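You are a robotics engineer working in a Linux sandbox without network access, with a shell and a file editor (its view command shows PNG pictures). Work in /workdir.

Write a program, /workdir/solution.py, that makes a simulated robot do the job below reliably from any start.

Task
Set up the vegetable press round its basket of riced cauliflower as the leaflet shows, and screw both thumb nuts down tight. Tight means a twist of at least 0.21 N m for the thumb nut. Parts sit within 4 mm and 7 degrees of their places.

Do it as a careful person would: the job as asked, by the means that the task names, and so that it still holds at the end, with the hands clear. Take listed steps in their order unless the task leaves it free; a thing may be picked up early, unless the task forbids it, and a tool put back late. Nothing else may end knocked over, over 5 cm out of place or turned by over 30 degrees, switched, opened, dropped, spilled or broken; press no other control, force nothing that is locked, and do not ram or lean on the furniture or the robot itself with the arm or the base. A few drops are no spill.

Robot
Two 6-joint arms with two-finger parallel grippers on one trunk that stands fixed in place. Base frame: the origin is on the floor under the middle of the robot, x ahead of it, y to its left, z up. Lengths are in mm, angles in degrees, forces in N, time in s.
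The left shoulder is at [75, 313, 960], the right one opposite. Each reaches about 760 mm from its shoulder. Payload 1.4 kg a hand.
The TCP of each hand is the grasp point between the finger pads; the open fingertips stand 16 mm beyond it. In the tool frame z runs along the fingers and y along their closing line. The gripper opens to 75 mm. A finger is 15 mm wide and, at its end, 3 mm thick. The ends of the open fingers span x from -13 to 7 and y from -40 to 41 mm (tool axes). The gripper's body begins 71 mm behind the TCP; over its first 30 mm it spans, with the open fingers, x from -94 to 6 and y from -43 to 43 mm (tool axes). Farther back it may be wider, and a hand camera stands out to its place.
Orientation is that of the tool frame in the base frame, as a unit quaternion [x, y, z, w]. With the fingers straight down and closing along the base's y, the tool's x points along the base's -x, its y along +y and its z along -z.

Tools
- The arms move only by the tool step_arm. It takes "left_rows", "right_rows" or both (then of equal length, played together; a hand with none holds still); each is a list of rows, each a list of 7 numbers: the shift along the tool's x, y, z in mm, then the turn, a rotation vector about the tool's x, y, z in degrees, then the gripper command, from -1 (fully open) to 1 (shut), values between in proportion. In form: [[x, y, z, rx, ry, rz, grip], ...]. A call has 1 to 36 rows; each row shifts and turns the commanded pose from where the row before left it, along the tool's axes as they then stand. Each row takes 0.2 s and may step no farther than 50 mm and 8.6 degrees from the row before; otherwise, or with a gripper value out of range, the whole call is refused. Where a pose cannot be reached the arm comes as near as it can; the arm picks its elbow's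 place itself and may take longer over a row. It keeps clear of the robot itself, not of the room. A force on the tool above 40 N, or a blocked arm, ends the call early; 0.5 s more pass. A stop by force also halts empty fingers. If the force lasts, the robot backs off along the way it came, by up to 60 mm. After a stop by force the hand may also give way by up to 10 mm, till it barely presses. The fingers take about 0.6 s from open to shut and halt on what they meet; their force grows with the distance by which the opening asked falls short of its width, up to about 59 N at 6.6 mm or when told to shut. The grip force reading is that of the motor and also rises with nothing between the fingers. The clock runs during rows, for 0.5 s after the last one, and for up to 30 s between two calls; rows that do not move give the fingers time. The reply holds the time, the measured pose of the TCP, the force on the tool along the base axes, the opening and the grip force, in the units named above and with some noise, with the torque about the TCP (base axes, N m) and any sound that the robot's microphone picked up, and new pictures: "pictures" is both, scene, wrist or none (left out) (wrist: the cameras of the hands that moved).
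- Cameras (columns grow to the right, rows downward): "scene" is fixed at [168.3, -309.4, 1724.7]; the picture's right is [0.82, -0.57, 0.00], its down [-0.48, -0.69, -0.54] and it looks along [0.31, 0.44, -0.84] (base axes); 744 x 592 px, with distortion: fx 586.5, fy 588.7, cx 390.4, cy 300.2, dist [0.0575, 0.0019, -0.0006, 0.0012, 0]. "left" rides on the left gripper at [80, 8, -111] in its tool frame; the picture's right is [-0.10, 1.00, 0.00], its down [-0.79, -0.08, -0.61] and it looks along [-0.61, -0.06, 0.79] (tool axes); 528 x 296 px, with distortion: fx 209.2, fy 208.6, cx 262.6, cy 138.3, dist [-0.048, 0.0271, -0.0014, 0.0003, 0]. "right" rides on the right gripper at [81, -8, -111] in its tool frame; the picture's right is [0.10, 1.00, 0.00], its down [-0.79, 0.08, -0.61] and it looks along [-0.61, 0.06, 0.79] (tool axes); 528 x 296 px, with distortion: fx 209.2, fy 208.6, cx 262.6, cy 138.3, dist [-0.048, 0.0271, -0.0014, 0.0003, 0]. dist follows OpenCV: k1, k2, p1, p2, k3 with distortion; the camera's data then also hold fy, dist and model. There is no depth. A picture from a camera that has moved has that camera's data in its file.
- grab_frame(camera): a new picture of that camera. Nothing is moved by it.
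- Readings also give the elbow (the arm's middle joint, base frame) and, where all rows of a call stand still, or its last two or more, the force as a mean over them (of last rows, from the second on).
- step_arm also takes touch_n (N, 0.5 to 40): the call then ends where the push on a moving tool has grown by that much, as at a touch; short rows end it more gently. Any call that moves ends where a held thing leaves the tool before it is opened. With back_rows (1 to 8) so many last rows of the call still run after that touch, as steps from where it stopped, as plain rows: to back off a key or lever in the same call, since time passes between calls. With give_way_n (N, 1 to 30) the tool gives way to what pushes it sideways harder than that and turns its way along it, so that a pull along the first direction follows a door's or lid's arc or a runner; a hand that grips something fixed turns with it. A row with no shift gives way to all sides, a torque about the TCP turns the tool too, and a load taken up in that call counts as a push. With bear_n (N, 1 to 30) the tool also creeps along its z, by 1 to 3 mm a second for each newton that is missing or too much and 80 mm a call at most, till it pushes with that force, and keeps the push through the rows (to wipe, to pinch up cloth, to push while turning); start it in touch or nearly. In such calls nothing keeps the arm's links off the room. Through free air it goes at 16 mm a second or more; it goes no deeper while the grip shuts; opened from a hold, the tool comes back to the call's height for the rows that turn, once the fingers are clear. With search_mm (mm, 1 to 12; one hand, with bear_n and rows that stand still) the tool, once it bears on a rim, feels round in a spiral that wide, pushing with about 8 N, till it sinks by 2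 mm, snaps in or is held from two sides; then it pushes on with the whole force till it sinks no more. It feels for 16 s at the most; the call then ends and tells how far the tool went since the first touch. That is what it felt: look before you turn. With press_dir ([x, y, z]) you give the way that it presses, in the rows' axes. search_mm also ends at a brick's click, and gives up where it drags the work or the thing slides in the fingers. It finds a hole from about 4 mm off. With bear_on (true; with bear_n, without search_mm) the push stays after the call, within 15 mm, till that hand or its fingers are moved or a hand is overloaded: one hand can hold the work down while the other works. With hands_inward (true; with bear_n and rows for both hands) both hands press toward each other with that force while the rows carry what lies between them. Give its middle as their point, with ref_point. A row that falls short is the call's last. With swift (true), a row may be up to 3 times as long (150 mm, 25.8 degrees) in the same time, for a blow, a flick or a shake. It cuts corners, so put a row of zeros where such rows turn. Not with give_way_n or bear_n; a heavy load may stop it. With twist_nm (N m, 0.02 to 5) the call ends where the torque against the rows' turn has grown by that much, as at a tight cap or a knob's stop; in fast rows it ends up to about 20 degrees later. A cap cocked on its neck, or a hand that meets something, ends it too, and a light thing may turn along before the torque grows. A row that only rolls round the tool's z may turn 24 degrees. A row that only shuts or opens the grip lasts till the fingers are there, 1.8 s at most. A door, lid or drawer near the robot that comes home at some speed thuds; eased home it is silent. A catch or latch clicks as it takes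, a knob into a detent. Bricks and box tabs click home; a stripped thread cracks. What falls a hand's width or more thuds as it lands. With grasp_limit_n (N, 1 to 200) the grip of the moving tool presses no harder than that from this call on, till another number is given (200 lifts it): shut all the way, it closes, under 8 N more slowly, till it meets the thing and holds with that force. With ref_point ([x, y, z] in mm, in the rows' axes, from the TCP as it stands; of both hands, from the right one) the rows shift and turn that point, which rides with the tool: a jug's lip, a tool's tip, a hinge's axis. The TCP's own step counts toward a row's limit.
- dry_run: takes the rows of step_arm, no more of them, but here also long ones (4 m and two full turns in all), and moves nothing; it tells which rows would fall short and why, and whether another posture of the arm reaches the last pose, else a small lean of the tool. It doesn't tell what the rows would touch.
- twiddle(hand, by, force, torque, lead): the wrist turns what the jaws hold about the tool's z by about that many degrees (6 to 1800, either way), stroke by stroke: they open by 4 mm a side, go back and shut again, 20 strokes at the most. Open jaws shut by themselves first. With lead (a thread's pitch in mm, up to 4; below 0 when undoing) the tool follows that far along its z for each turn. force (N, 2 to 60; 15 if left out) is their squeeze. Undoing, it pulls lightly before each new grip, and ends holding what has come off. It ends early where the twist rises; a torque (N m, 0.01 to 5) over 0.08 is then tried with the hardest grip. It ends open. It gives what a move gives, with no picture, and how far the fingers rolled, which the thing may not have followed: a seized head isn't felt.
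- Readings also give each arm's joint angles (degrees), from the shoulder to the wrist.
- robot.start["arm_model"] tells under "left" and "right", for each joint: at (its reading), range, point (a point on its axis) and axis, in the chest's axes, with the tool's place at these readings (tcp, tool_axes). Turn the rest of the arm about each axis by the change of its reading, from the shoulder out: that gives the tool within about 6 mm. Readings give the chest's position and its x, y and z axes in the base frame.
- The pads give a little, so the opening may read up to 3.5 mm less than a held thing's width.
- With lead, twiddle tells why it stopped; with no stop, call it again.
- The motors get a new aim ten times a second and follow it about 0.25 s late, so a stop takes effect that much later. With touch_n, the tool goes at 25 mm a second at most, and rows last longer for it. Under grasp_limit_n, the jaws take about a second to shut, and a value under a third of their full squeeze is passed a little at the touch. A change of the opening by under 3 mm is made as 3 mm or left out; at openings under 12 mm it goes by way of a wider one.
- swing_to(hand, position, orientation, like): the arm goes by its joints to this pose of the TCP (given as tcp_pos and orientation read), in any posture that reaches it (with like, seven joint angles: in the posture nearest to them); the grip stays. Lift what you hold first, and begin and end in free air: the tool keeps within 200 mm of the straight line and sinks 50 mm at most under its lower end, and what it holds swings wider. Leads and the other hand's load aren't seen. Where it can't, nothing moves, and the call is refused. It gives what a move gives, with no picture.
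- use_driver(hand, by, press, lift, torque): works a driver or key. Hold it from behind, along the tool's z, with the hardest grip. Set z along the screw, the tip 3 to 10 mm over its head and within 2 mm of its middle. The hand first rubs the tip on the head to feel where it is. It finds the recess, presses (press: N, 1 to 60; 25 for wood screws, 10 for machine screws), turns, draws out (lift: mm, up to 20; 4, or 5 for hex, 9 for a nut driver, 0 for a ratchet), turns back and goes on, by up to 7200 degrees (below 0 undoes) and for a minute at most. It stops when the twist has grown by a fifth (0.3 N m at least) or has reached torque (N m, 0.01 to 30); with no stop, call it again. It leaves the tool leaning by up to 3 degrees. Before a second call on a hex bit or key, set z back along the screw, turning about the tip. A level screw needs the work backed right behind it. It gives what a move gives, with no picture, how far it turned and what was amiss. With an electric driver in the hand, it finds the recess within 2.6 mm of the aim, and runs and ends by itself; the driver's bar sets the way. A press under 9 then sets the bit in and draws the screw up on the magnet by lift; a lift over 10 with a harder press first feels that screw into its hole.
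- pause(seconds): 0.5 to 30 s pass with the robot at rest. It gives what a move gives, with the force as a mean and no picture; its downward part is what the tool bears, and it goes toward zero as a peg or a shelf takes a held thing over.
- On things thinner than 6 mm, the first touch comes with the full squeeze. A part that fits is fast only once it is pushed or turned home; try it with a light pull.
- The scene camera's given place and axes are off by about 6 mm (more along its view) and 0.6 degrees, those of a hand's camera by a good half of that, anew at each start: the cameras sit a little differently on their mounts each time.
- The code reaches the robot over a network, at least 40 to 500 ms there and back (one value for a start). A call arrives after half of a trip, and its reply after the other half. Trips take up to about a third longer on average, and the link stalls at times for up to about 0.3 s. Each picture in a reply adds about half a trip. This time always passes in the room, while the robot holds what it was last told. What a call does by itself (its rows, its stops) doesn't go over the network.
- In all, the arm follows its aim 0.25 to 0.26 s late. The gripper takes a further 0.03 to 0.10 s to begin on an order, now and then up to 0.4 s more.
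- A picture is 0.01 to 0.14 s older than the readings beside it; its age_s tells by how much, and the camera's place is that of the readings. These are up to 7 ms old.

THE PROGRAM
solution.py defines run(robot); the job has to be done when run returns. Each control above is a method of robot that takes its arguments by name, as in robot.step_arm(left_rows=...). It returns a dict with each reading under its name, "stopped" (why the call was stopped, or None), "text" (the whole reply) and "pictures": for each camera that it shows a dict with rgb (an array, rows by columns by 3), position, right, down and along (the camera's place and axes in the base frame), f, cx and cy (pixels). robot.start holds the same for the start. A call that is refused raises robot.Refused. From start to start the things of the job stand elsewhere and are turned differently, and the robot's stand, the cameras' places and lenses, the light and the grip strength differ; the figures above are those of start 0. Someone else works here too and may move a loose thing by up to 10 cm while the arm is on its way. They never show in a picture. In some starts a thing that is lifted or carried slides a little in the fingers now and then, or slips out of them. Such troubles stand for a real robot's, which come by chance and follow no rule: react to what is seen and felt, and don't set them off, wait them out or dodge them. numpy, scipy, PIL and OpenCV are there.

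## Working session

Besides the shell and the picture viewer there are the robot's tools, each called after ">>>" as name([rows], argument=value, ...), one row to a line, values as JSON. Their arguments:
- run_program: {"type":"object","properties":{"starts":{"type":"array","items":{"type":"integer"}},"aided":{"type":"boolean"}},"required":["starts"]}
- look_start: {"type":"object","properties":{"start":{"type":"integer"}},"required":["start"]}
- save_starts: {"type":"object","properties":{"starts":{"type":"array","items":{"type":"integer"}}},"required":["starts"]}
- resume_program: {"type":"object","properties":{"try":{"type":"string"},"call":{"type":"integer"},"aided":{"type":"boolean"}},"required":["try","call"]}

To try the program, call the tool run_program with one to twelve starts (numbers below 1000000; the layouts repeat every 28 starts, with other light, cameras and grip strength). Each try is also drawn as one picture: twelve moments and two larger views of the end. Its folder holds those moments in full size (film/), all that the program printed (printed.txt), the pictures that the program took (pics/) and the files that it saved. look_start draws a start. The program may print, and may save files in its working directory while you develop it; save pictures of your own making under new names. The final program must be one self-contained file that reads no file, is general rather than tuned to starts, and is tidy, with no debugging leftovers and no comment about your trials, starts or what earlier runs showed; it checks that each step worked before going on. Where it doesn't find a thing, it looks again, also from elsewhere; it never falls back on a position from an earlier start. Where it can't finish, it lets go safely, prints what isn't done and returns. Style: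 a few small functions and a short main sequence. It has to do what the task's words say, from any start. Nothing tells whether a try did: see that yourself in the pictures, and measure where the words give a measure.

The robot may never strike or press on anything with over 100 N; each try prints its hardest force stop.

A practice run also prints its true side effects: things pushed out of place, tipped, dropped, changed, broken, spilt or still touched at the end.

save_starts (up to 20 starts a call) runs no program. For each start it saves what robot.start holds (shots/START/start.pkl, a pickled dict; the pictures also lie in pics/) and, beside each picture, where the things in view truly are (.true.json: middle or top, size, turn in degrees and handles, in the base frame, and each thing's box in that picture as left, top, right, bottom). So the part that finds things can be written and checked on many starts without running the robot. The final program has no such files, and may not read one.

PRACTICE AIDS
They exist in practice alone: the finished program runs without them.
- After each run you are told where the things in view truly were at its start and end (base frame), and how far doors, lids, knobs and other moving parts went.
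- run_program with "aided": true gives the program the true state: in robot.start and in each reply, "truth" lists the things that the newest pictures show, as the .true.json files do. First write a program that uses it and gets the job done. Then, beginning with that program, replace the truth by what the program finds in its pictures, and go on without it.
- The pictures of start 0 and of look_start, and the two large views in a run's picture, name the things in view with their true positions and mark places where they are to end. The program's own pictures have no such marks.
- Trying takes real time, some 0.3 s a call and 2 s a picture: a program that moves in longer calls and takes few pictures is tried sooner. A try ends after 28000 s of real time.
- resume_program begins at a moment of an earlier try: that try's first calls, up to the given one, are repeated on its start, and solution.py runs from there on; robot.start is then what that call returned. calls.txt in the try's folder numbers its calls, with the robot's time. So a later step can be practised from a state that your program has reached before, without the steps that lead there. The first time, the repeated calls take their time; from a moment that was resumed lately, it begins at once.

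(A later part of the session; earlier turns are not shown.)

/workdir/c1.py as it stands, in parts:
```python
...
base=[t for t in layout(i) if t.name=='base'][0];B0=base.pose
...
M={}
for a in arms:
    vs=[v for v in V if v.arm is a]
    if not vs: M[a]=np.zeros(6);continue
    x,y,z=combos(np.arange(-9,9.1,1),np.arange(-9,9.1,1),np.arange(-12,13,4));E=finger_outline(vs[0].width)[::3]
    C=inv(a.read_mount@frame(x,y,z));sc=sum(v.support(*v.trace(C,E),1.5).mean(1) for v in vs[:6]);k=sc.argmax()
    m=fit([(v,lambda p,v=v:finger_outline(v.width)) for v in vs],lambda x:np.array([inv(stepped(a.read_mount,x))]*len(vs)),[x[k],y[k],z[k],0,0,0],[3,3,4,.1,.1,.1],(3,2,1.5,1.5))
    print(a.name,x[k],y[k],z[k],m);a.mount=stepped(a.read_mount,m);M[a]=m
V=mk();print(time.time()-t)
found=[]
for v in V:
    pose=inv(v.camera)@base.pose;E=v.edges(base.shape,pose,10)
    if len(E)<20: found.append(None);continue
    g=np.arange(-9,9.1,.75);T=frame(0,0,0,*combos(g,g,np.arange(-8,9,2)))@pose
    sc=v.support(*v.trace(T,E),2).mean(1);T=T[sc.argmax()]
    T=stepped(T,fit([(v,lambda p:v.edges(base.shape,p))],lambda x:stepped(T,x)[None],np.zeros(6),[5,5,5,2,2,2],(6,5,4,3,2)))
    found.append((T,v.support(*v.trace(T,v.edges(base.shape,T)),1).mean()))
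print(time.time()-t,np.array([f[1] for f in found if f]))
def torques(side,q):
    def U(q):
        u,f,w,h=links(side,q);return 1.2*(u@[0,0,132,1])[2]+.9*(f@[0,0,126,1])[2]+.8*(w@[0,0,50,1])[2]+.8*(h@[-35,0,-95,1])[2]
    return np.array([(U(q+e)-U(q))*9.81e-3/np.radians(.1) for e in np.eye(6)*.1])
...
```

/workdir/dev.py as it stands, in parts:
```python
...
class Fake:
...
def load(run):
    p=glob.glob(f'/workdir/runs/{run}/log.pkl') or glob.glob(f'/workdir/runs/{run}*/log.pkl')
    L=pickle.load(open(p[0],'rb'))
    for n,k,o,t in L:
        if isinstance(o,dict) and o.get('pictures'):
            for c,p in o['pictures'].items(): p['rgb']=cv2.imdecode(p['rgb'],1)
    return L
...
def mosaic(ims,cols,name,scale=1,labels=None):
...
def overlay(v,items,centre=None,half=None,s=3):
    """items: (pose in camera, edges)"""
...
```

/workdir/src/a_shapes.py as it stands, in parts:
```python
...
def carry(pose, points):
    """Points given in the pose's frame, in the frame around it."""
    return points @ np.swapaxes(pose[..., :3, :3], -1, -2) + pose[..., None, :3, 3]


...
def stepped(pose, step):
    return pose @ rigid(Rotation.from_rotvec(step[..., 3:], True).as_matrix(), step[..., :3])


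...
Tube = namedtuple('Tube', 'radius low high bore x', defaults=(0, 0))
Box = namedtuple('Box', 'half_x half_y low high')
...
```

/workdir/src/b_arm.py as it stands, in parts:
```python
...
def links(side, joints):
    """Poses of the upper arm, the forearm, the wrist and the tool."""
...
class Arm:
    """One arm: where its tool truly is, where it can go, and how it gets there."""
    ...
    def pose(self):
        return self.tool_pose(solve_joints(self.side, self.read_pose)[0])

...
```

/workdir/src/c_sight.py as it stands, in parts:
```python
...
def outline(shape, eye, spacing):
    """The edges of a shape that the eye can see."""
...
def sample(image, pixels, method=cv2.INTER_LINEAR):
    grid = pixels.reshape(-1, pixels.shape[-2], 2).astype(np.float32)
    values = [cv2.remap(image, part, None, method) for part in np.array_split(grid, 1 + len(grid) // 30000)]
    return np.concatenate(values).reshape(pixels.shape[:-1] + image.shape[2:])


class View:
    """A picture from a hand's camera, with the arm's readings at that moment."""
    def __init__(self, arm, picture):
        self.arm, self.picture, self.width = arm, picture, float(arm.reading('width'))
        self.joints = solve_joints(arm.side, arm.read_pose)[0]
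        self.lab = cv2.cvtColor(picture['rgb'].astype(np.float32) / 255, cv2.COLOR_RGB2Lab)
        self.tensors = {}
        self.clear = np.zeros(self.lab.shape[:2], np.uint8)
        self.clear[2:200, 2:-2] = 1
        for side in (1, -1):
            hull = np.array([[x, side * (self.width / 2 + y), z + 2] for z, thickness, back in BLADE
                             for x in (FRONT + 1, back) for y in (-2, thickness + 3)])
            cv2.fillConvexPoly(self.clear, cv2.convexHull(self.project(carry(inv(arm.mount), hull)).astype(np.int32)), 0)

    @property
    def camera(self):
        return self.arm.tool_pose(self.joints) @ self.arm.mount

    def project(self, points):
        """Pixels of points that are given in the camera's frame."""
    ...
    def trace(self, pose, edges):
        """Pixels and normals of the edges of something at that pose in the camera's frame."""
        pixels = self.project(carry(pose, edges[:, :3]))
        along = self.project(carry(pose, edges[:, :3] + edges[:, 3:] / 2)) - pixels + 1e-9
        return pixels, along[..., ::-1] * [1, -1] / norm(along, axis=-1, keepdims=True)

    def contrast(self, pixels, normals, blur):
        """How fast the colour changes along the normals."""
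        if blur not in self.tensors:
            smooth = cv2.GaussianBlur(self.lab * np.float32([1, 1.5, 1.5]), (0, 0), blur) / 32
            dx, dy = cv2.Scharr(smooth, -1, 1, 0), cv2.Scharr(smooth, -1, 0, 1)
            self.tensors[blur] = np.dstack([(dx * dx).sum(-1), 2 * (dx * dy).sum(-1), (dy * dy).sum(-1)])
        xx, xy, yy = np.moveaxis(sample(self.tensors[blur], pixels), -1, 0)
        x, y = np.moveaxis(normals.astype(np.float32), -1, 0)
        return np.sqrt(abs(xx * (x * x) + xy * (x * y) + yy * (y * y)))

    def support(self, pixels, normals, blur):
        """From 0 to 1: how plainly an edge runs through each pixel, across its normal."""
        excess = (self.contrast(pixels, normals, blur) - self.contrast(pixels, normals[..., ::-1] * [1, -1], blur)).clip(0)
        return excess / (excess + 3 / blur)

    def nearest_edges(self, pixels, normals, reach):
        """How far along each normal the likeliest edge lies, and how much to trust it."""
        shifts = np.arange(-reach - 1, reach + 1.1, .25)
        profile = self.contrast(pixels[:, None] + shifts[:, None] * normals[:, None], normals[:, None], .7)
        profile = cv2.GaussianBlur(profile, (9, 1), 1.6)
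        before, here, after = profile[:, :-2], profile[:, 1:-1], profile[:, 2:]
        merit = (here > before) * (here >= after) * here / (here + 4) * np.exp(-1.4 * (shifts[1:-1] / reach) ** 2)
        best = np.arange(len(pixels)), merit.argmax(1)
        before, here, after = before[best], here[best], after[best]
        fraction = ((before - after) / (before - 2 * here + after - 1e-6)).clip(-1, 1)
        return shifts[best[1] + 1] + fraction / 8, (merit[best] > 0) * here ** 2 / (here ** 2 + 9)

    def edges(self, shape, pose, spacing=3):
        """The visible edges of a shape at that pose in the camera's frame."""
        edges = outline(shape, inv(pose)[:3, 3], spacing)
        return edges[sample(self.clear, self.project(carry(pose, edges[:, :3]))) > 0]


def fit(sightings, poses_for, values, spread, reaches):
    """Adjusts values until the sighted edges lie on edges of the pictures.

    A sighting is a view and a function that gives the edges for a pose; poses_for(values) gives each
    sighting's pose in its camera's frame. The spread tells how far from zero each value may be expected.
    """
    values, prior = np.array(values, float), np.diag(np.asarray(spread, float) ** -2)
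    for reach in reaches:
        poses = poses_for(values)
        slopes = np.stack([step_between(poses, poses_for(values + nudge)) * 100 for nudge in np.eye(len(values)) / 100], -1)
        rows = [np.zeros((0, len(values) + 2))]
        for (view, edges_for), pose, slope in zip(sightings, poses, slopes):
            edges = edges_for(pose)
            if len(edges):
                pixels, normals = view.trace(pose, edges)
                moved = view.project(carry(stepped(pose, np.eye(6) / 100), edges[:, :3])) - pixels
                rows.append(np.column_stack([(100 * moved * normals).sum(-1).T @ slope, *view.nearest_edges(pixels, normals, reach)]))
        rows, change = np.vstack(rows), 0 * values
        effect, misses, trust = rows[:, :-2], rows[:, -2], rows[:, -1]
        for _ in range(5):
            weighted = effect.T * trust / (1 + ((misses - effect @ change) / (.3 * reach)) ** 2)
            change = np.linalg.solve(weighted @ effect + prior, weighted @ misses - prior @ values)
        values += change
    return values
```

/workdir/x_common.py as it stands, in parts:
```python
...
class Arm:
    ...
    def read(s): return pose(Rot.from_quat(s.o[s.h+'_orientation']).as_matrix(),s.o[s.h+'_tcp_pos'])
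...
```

View /workdir/v/c2.png

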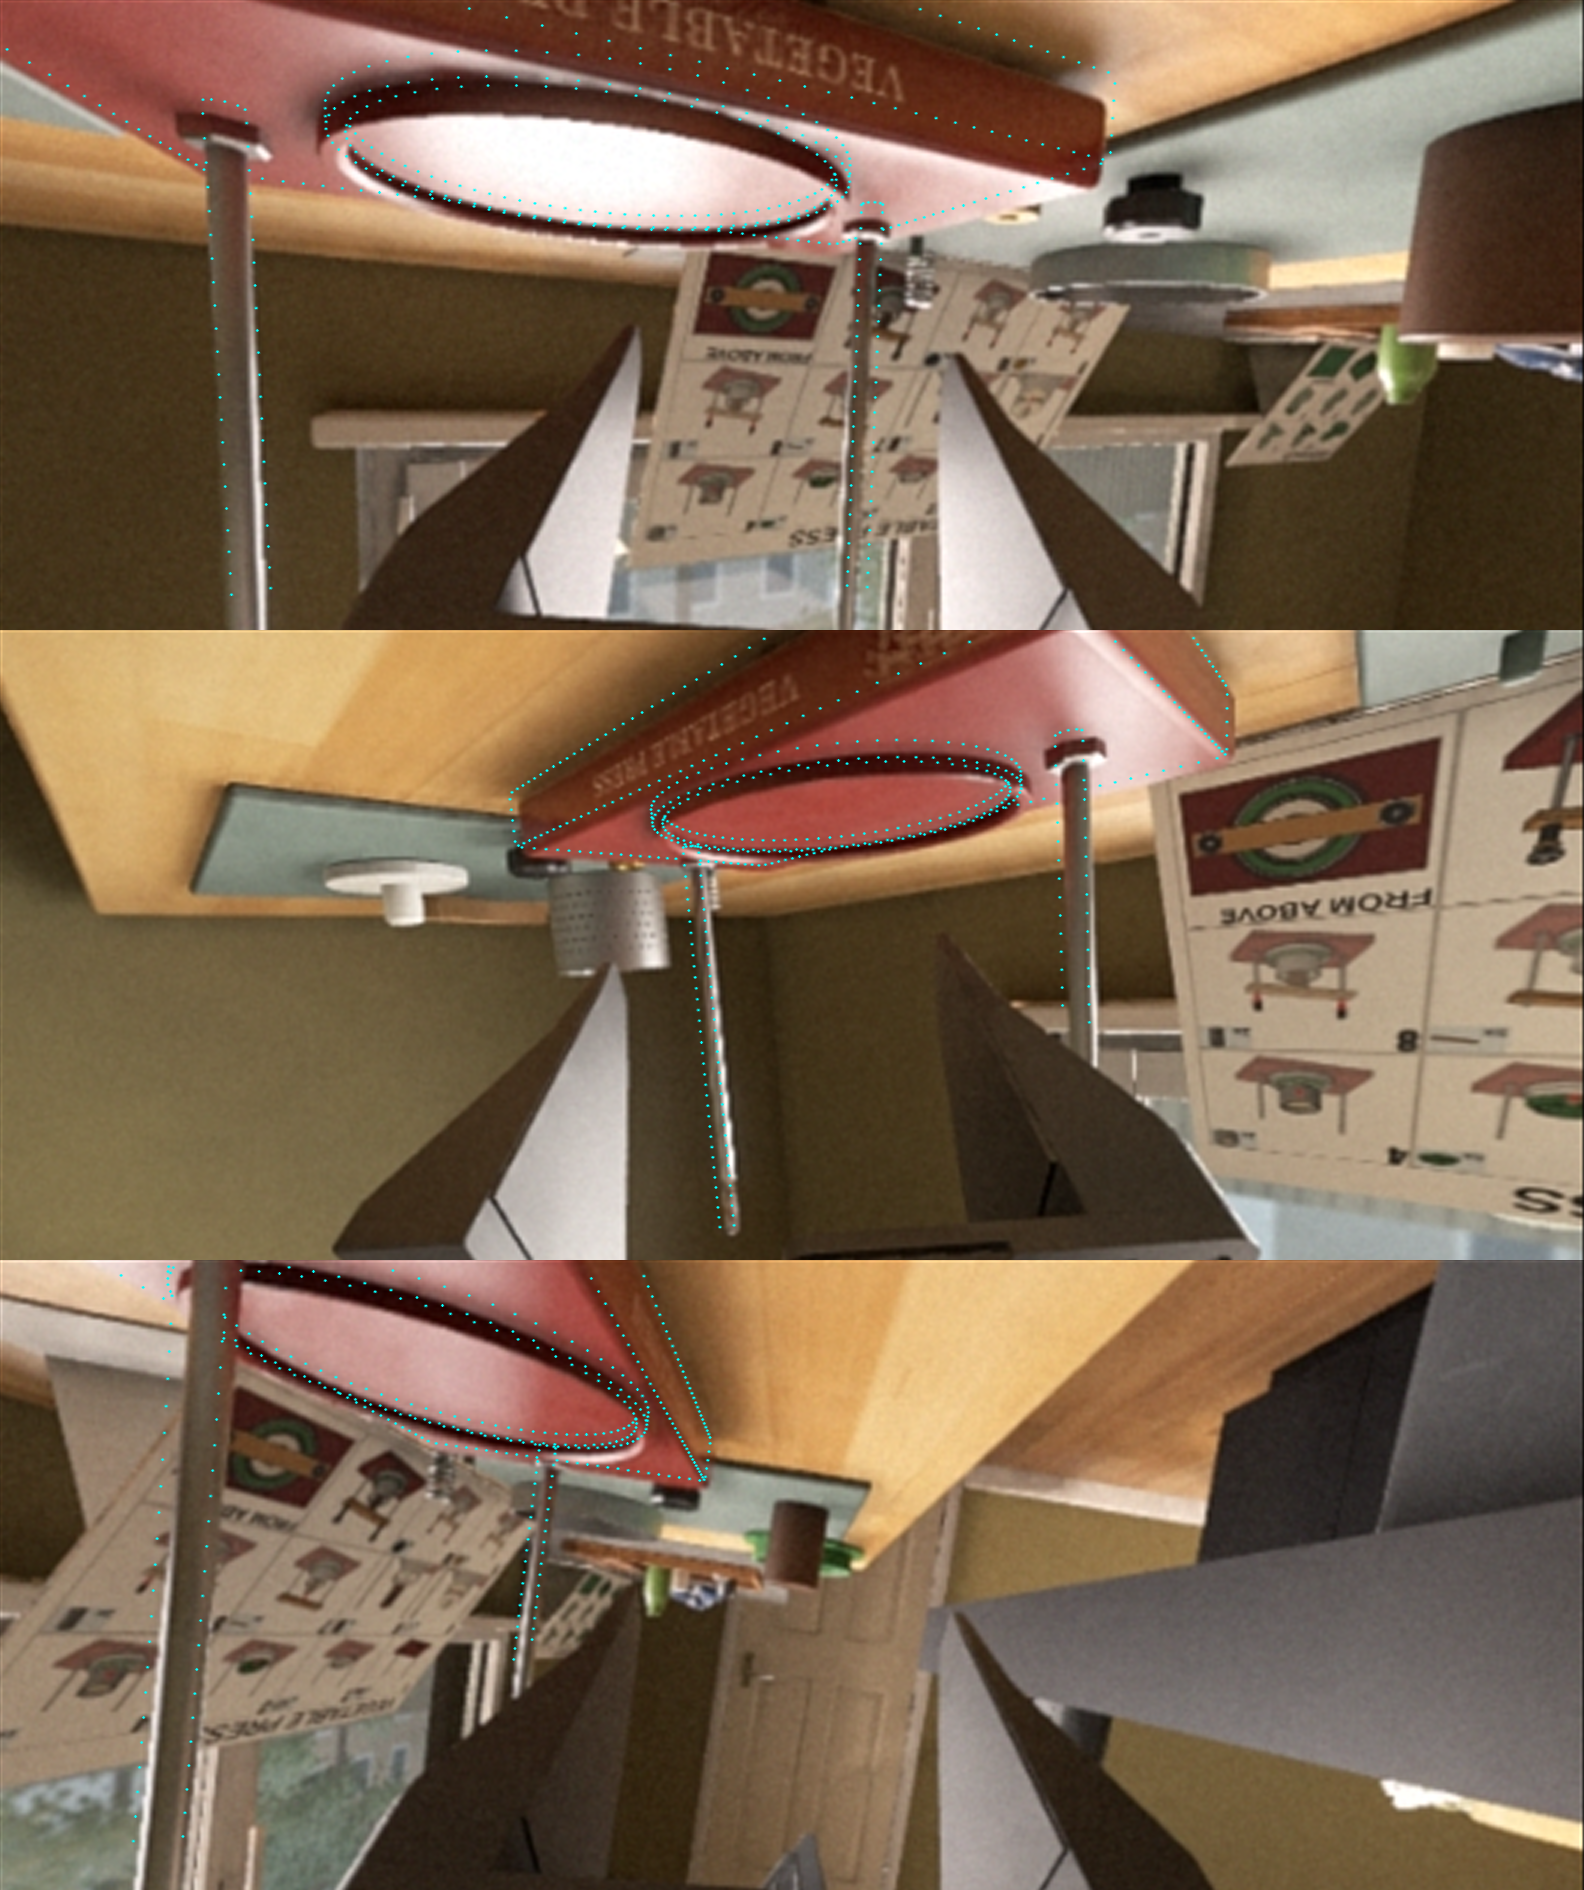

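```bash
cd /workdir && python3 - <<'EOF'
s=open('c1.py').read()
s=s[:s.index('N=30')]
s+='''
out=[dict(cam=v.arm.name,side=v.arm.side,q=v.joints,tau=v.tau,pose=f[0],sup=f[1],pic=v.picture,mount=v.arm.read_mount,m=M[v.arm],B=B0,start=i) for v,f in zip(V,found) if f]
pickle.dump(out,open(f'/tmp/cal{i}.pkl','wb'))
mosaic([overlay(v,[(f[0],v.edges(base.shape,f[0],6))],s=2) for v,f in list(zip(V,found))[::5] if f],2,f'c{i}',.9)
'''
open('c1.py','w').write(s)
EOF
(python3 c1.py 2; python3 c1.py 13) > /tmp/o2 & (python3 c1.py 20;python3 c1.py 7) > /tmp/o20; wait
```

```text
(no output)
```

View /workdir/v/c2.png

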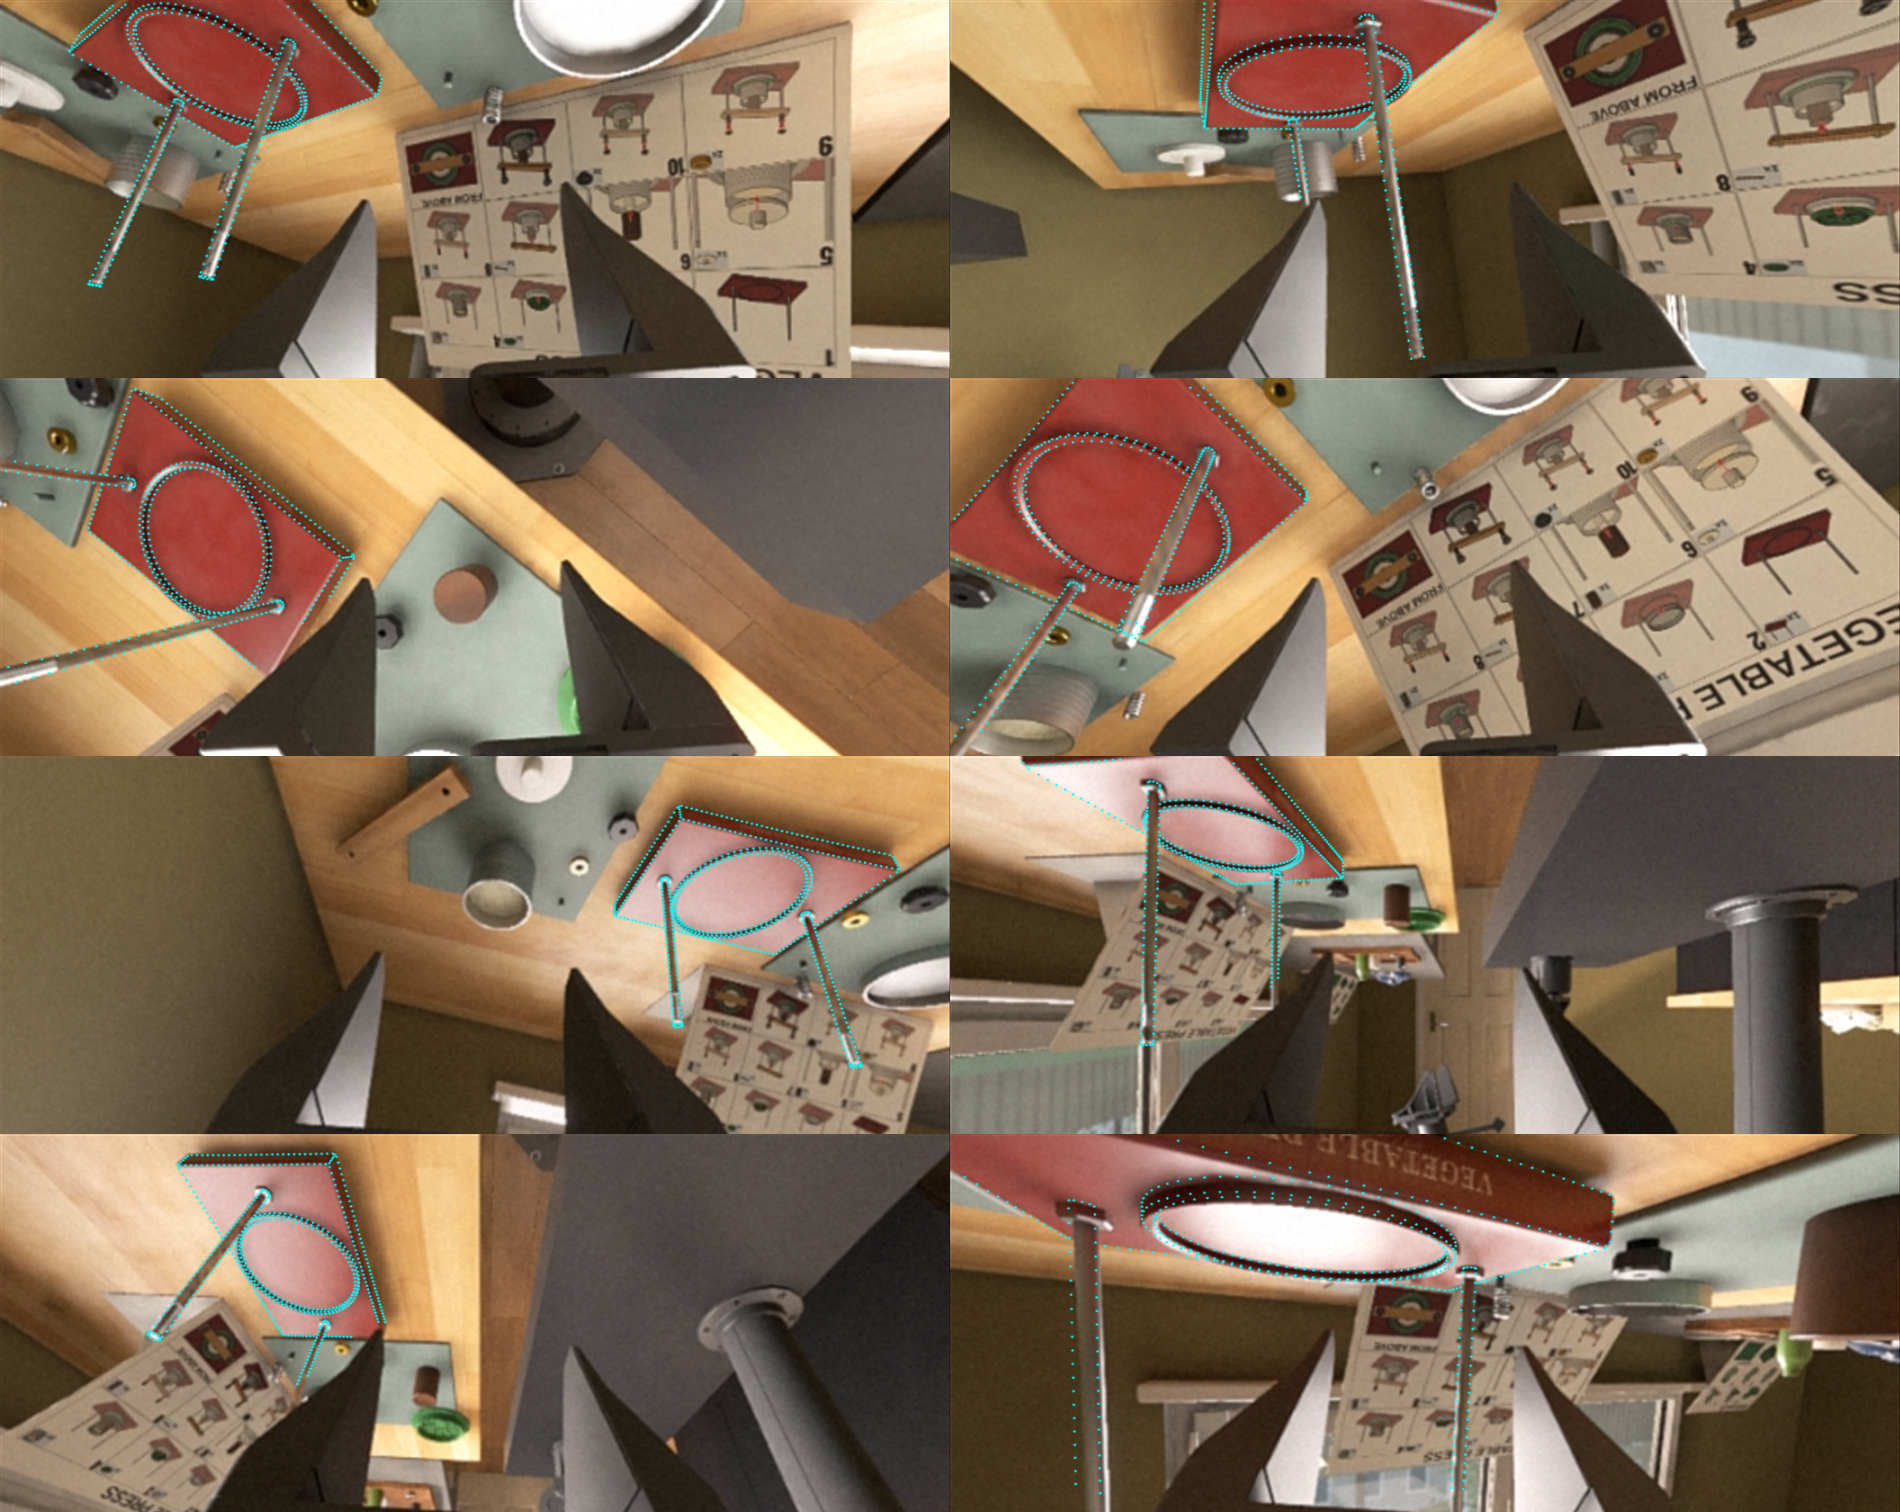

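```bash
cd /workdir && python3 - <<'EOF'
s=open('src/c_sight.py').read()
a=s.index("    def contrast(");b=s.index("        profile = cv2.GaussianBlur(profile")
s=s[:a]+'''    def support(self, pose, edges, blur):
        """How plainly the picture shows each edge, give or take the blur: 1 at best, 0 by chance."""
        if blur not in self.fields:
            self.fields = {blur: cv2.GaussianBlur(self.field, (0, 0), blur) * np.hypot(1, blur / .9, dtype=np.float32)}
        pixels, normals = self.trace(pose.astype(np.float32), edges.astype(np.float32))
        field, x, y = sample(self.fields[blur], pixels), normals[..., 0], normals[..., 1]
        return (field[..., 0] * (x * x - y * y) + field[..., 1] * 2 * x * y).clip(-.5, 1)

    def nearest_edges(self, pixels, normals, reach):
        """How far along each normal the likeliest edge lies, and how much to trust it."""
        shifts, (x, y) = np.arange(-reach - 1, reach + 1.1, .25), normals.T
        tensors = sample(self.tensor, pixels[:, None] + shifts[:, None] * normals[:, None])
        profile = np.sqrt(abs((tensors * np.c_[x * x, x * y, y * y][:, None]).sum(-1)))
'''+s[b:]
s=s.replace('''        self.tensors = {}
        self.clear = np.zeros(self.lab.shape[:2], np.uint8)
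        self.clear[2:200, 2:-2] = 1
''','''        self.clear = np.zeros(self.lab.shape[:2], np.uint8)
        self.clear[2:-2, 2:-2] = 1
''').replace("picture['rgb'].astype","picture['rgb'][:204].astype").replace('''.astype(np.int32)), 0)
''','''.astype(np.int32)), 0)
        smooth = cv2.GaussianBlur(self.lab * np.float32([1, 1.5, 1.5]), (0, 0), .7) / 32
        dx, dy = cv2.Scharr(smooth, -1, 1, 0), cv2.Scharr(smooth, -1, 0, 1)
        xx, xy, yy = (dx * dx).sum(-1), 2 * (dx * dy).sum(-1), (dy * dy).sum(-1)
        peak = cv2.dilate(xx + yy, np.ones((5, 5))) + 3 * np.median(xx + yy) + 2
        self.tensor, self.field, self.fields = np.dstack([xx, xy, yy]), np.dstack([(xx - yy) / peak, xy / peak]), {}
''')
s=s.replace('''def fit(''','''def climb(score, middle, spread, blurs, count=300):
    """Random search for the values with the best score, which narrows as the blur shrinks."""
    rng, scatter = np.random.default_rng(0), np.diag(np.square(spread))
    for blur in blurs:
        trials = rng.multivariate_normal(middle, scatter, count)
        best = trials[np.argsort(-score(trials, blur))[:count // 15]]
        middle, scatter = best.mean(0), .75 * (best - middle).T @ (best - middle) / len(best) + .15 * scatter
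    return middle


def fit(''')
open('src/c_sight.py','w').write(s)
s=open('c1.py').read()
s=s.replace("v.support(*v.trace(C,E),1.5)","v.support(C,E,1)")
a=s.index("found=[]");b=s.index("def torques")
s=s[:a]+'''
for a in arms:
    vs=[v for v in V if v.arm is a][::2]
    if not vs: continue
    E=[outline(base.shape,(inv(base.pose)@v.camera)[:3,3],30) for v in vs]
    def score(x,blur): return sum(v.support(inv(links(a.side,v.joints+x)[-1]@a.mount)@base.pose,e,blur).mean(1) for v,e in zip(vs,E))/len(vs)
    a.offsets=climb(score,np.zeros(6),[1,1.5,1.5,2.5,2.5,2.5],[6]*4+[4]*4+[3]*3+[2]*3+[1]*3,600)
    print(a.name,a.offsets,score(a.offsets[None],1),time.time()-t)
found=[];s0=[]
for v in V:
    T=inv(v.camera)@base.pose;E=v.edges(base.shape,T,8)
    if len(E)<20: found.append(None);continue
    s0.append(v.support(T,E,.5).mean())
    T=stepped(T,climb(lambda x,b:v.support(stepped(T,x),E,b).mean(1),np.zeros(6),[2,2,2,.5,.5,.5],[2,2,2,1,1,1,1,1]))
    T=stepped(T,fit([(v,lambda p:v.edges(base.shape,p))],lambda x:stepped(T,x)[None],np.zeros(6),[5,5,5,2,2,2],(2,2,1.5,1.5)))
    found.append((T,v.support(T,E,.5).mean()))
print(time.time()-t,np.array(s0),np.array([f[1] for f in found if f]),sep='\\n')
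'''+s[b:]
open('c1.py','w').write(s)
EOF
sed -i '1i import os; os.environ["OMP_NUM_THREADS"]=os.environ["OPENBLAS_NUM_THREADS"]="1"' dev.py; echo 'cv2.setNumThreads(1)' >> dev.py
(python3 c1.py 2; python3 c1.py 13) > /tmp/o2 & (python3 c1.py 20;python3 c1.py 7) > /tmp/o20; wait; cat /tmp/o2 /tmp/o20
```

```text
left 2.0 4.0 0 [ 1.88  3.85 -0.41 -0.01  0.05  0.12]
right -3.0 -1.0 -4 [-3.26 -1.26 -4.16  0.03  0.03 -0.03]
0.8155698776245117
left [ 0.19 -0.64  1.56 -3.2  -0.48 -1.43] [0.3] 2.1966495513916016
right [ 0.17  0.14  1.07 -2.46 -0.19 -0.53] [0.33] 3.54693603515625
6.809847116470337
[0.41 0.43 0.33 0.32 0.49 0.45 0.41 0.39 0.25 0.33 0.32 0.31 0.38 0.26 0.35 0.32 0.33 0.31 0.38 0.32 0.41 0.4  0.34 0.45 0.38 0.38 0.42 0.37 0.33 0.4  0.39 0.4  0.37 0.3  0.27 0.27 0.37 0.35 0.33
 0.32]
[0.5  0.53 0.53 0.55 0.6  0.52 0.5  0.48 0.53 0.52 0.56 0.54 0.54 0.51 0.57 0.52 0.56 0.55 0.51 0.54 0.53 0.56 0.55 0.53 0.5  0.47 0.44 0.55 0.51 0.55 0.53 0.5  0.5  0.49 0.55 0.5  0.54 0.54 0.54
 0.61]
left -3.0 -5.0 4 [-2.34 -5.06  5.19  0.09 -0.09 -0.07]
right -3.0 -1.0 4 [-2.83 -1.08  4.98 -0.03  0.01  0.04]
0.47662854194641113
left [-1.03 -2.16  3.82 -3.59 -1.51  0.08] [0.37] 1.615814208984375
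right [-0.09  1.43 -1.3   3.28  3.15 -1.24] [0.4] 2.107802629470825
4.14096212387085
[0.43 0.42 0.4  0.47 0.46 0.31 0.36 0.35 0.36 0.38 0.39 0.37 0.35 0.4  0.4  0.38 0.37 0.4  0.34 0.49 0.45 0.45 0.46 0.39 0.43]
[0.54 0.51 0.52 0.54 0.58 0.54 0.59 0.55 0.52 0.52 0.49 0.5  0.49 0.54 0.5  0.53 0.5  0.54 0.53 0.57 0.51 0.55 0.56 0.55 0.55]
left -1.0 -2.0 8 [-1.31 -1.31  6.98  0.15  0.09  0.36]
right 0.0 -3.0 0 [-0.04 -1.85 -2.45  0.13  0.2   0.09]
0.820807933807373
left [-0.32 -1.19  1.62 -2.68 -0.74  1.93] [0.31] 2.1556525230407715
right [ 0.57 -0.55  1.66 -3.08  0.57 -1.54] [0.34] 3.468921661376953
6.683491230010986
[0.36 0.27 0.38 0.28 0.43 0.4  0.48 0.32 0.36 0.23 0.29 0.41 0.42 0.33 0.28 0.38 0.26 0.22 0.29 0.33 0.4  0.37 0.3  0.31 0.17 0.09 0.37 0.51 0.36 0.39 0.36 0.36 0.34 0.33 0.47 0.4  0.36 0.42 0.33
 0.36]
[0.53 0.52 0.55 0.58 0.55 0.61 0.54 0.56 0.58 0.44 0.47 0.56 0.55 0.56 0.53 0.6  0.57 0.52 0.62 0.61 0.54 0.55 0.47 0.42 0.47 0.45 0.55 0.58 0.54 0.5  0.55 0.58 0.54 0.57 0.57 0.49 0.47 0.5  0.5
 0.5 ]
left -1.0 -1.0 -8 [-1.31 -1.94 -5.6   0.01 -0.04  0.03]
0.3184661865234375
left [-0.88 -0.6   1.95 -3.41 -1.29 -1.54] [0.29] 1.504882574081421
2.9210691452026367
[0.44 0.32 0.3  0.42 0.29 0.32 0.32 0.32 0.46 0.28 0.32 0.3  0.29 0.26 0.34 0.13 0.35 0.36]
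[0.53 0.51 0.53 0.53 0.51 0.54 0.51 0.53 0.54 0.52 0.56 0.57 0.51 0.56 0.54 0.45 0.57 0.54]
```

```bash
cd /workdir && cat > c2.py <<'EOF'
import dev
from dev import *
D=sum([pickle.load(open(f'/tmp/cal{i}.pkl','rb')) for i in (2,20,13,7)],[])
for d in D:
    a=Arm(Fake(d['start']),d['cam']);a.reply=d['pic']['state'];a.mount=stepped(a.read_mount,d['m']);d['v']=View(a,d['pic'])
def shape(g): return [Box(125-g[0],80-g[0],g[1],g[2]),Tube(g[3],g[2],g[4],g[5])]+[t for s in(1,-1) for t in(Tube(g[6],g[2]+g[9],235,0,s*g[7]),Tube(g[8],g[2],g[2]+g[9],0,s*g[7]))]
g=np.array([0,0,24,74,29,70,4,96,7.5,5.3])+.013
hid=dev.hidden
for reach in (2,2,2,1.5,1.5,1.5,1.5,1.5):
    H=np.eye(len(g))*.1;b=0*g;keep=[]
    for d in D:
        v,T=d['v'],d['pose'];eye=inv(T)[:3,3];dev.hidden=lambda s,p,e:np.zeros(len(p),bool)
        E=outline(shape(g),eye,4);ok=~hid(shape(g),E[:,:3],eye)&(sample(v.clear,v.project(carry(T,E[:,:3])))>0)
        uv,n=v.trace(T,E[ok]);o,w=v.nearest_edges(uv,n,reach);W=w/(1+(o/.6)**2)
        try: G=np.stack([((v.project(carry(T,outline(shape(g+e),eye,4)[ok,:3]))-uv)*n).sum(1)*1e5 for e in np.eye(len(g))*1e-5],1)
        except IndexError: G=np.zeros((len(o),len(g)))
        A=(100*(v.project(carry(stepped(T,np.eye(6)/100),E[ok,:3]))-uv)*n).sum(-1).T
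        d['H']=A.T*W@A;Ai=inv(d['H']+.01*np.eye(6));B=A.T*W@G;c=A.T*W@o;H+=G.T*W@G-B.T@Ai@B;b+=G.T*W@o-B.T@Ai@c;keep.append((Ai,B,c))
    dg=np.linalg.solve(H,b)*1.3;g+=dg;print(g)
    for d,k in zip(D,keep): d['pose']=stepped(d['pose'],k[0]@(k[2]-k[1]@dg))
dev.hidden=hid
near=sorted(D,key=lambda d:norm(d['pose'][:3,3]))
mosaic([overlay(d['v'],[(d['pose'],d['v'].edges(shape(g),d['pose'],6))]) for d in near[:18:6]],1,'a')
for d in D: del d['v'];d['state']=d.pop('pic')['state'];d['state'].pop('pictures',0)
pickle.dump(D,open('v/cal_all.pkl','wb'))
EOF
time python3 c2.py
```

```text
[ 0.01  0.01 24.01 74.01 29.01 70.01  4.01 96.01  7.51  5.31]
[ 0.01  0.01 24.01 74.01 29.01 70.01  4.01 96.01  7.51  5.31]
[ 0.01  0.01 24.01 74.01 29.01 70.01  4.01 96.01  7.51  5.31]
[ 0.01  0.01 24.01 74.01 29.01 70.01  4.01 96.01  7.51  5.31]
[ 0.01  0.01 24.01 74.01 29.01 70.01  4.01 96.01  7.51  5.31]
[ 0.01  0.01 24.01 74.01 29.01 70.01  4.01 96.01  7.51  5.31]
[ 0.01  0.01 24.01 74.01 29.01 70.01  4.01 96.01  7.51  5.31]
[ 0.01  0.01 24.01 74.01 29.01 70.01  4.01 96.01  7.51  5.31]
real	0m7.517s
user	0m6.967s
sys	0m0.539s
```

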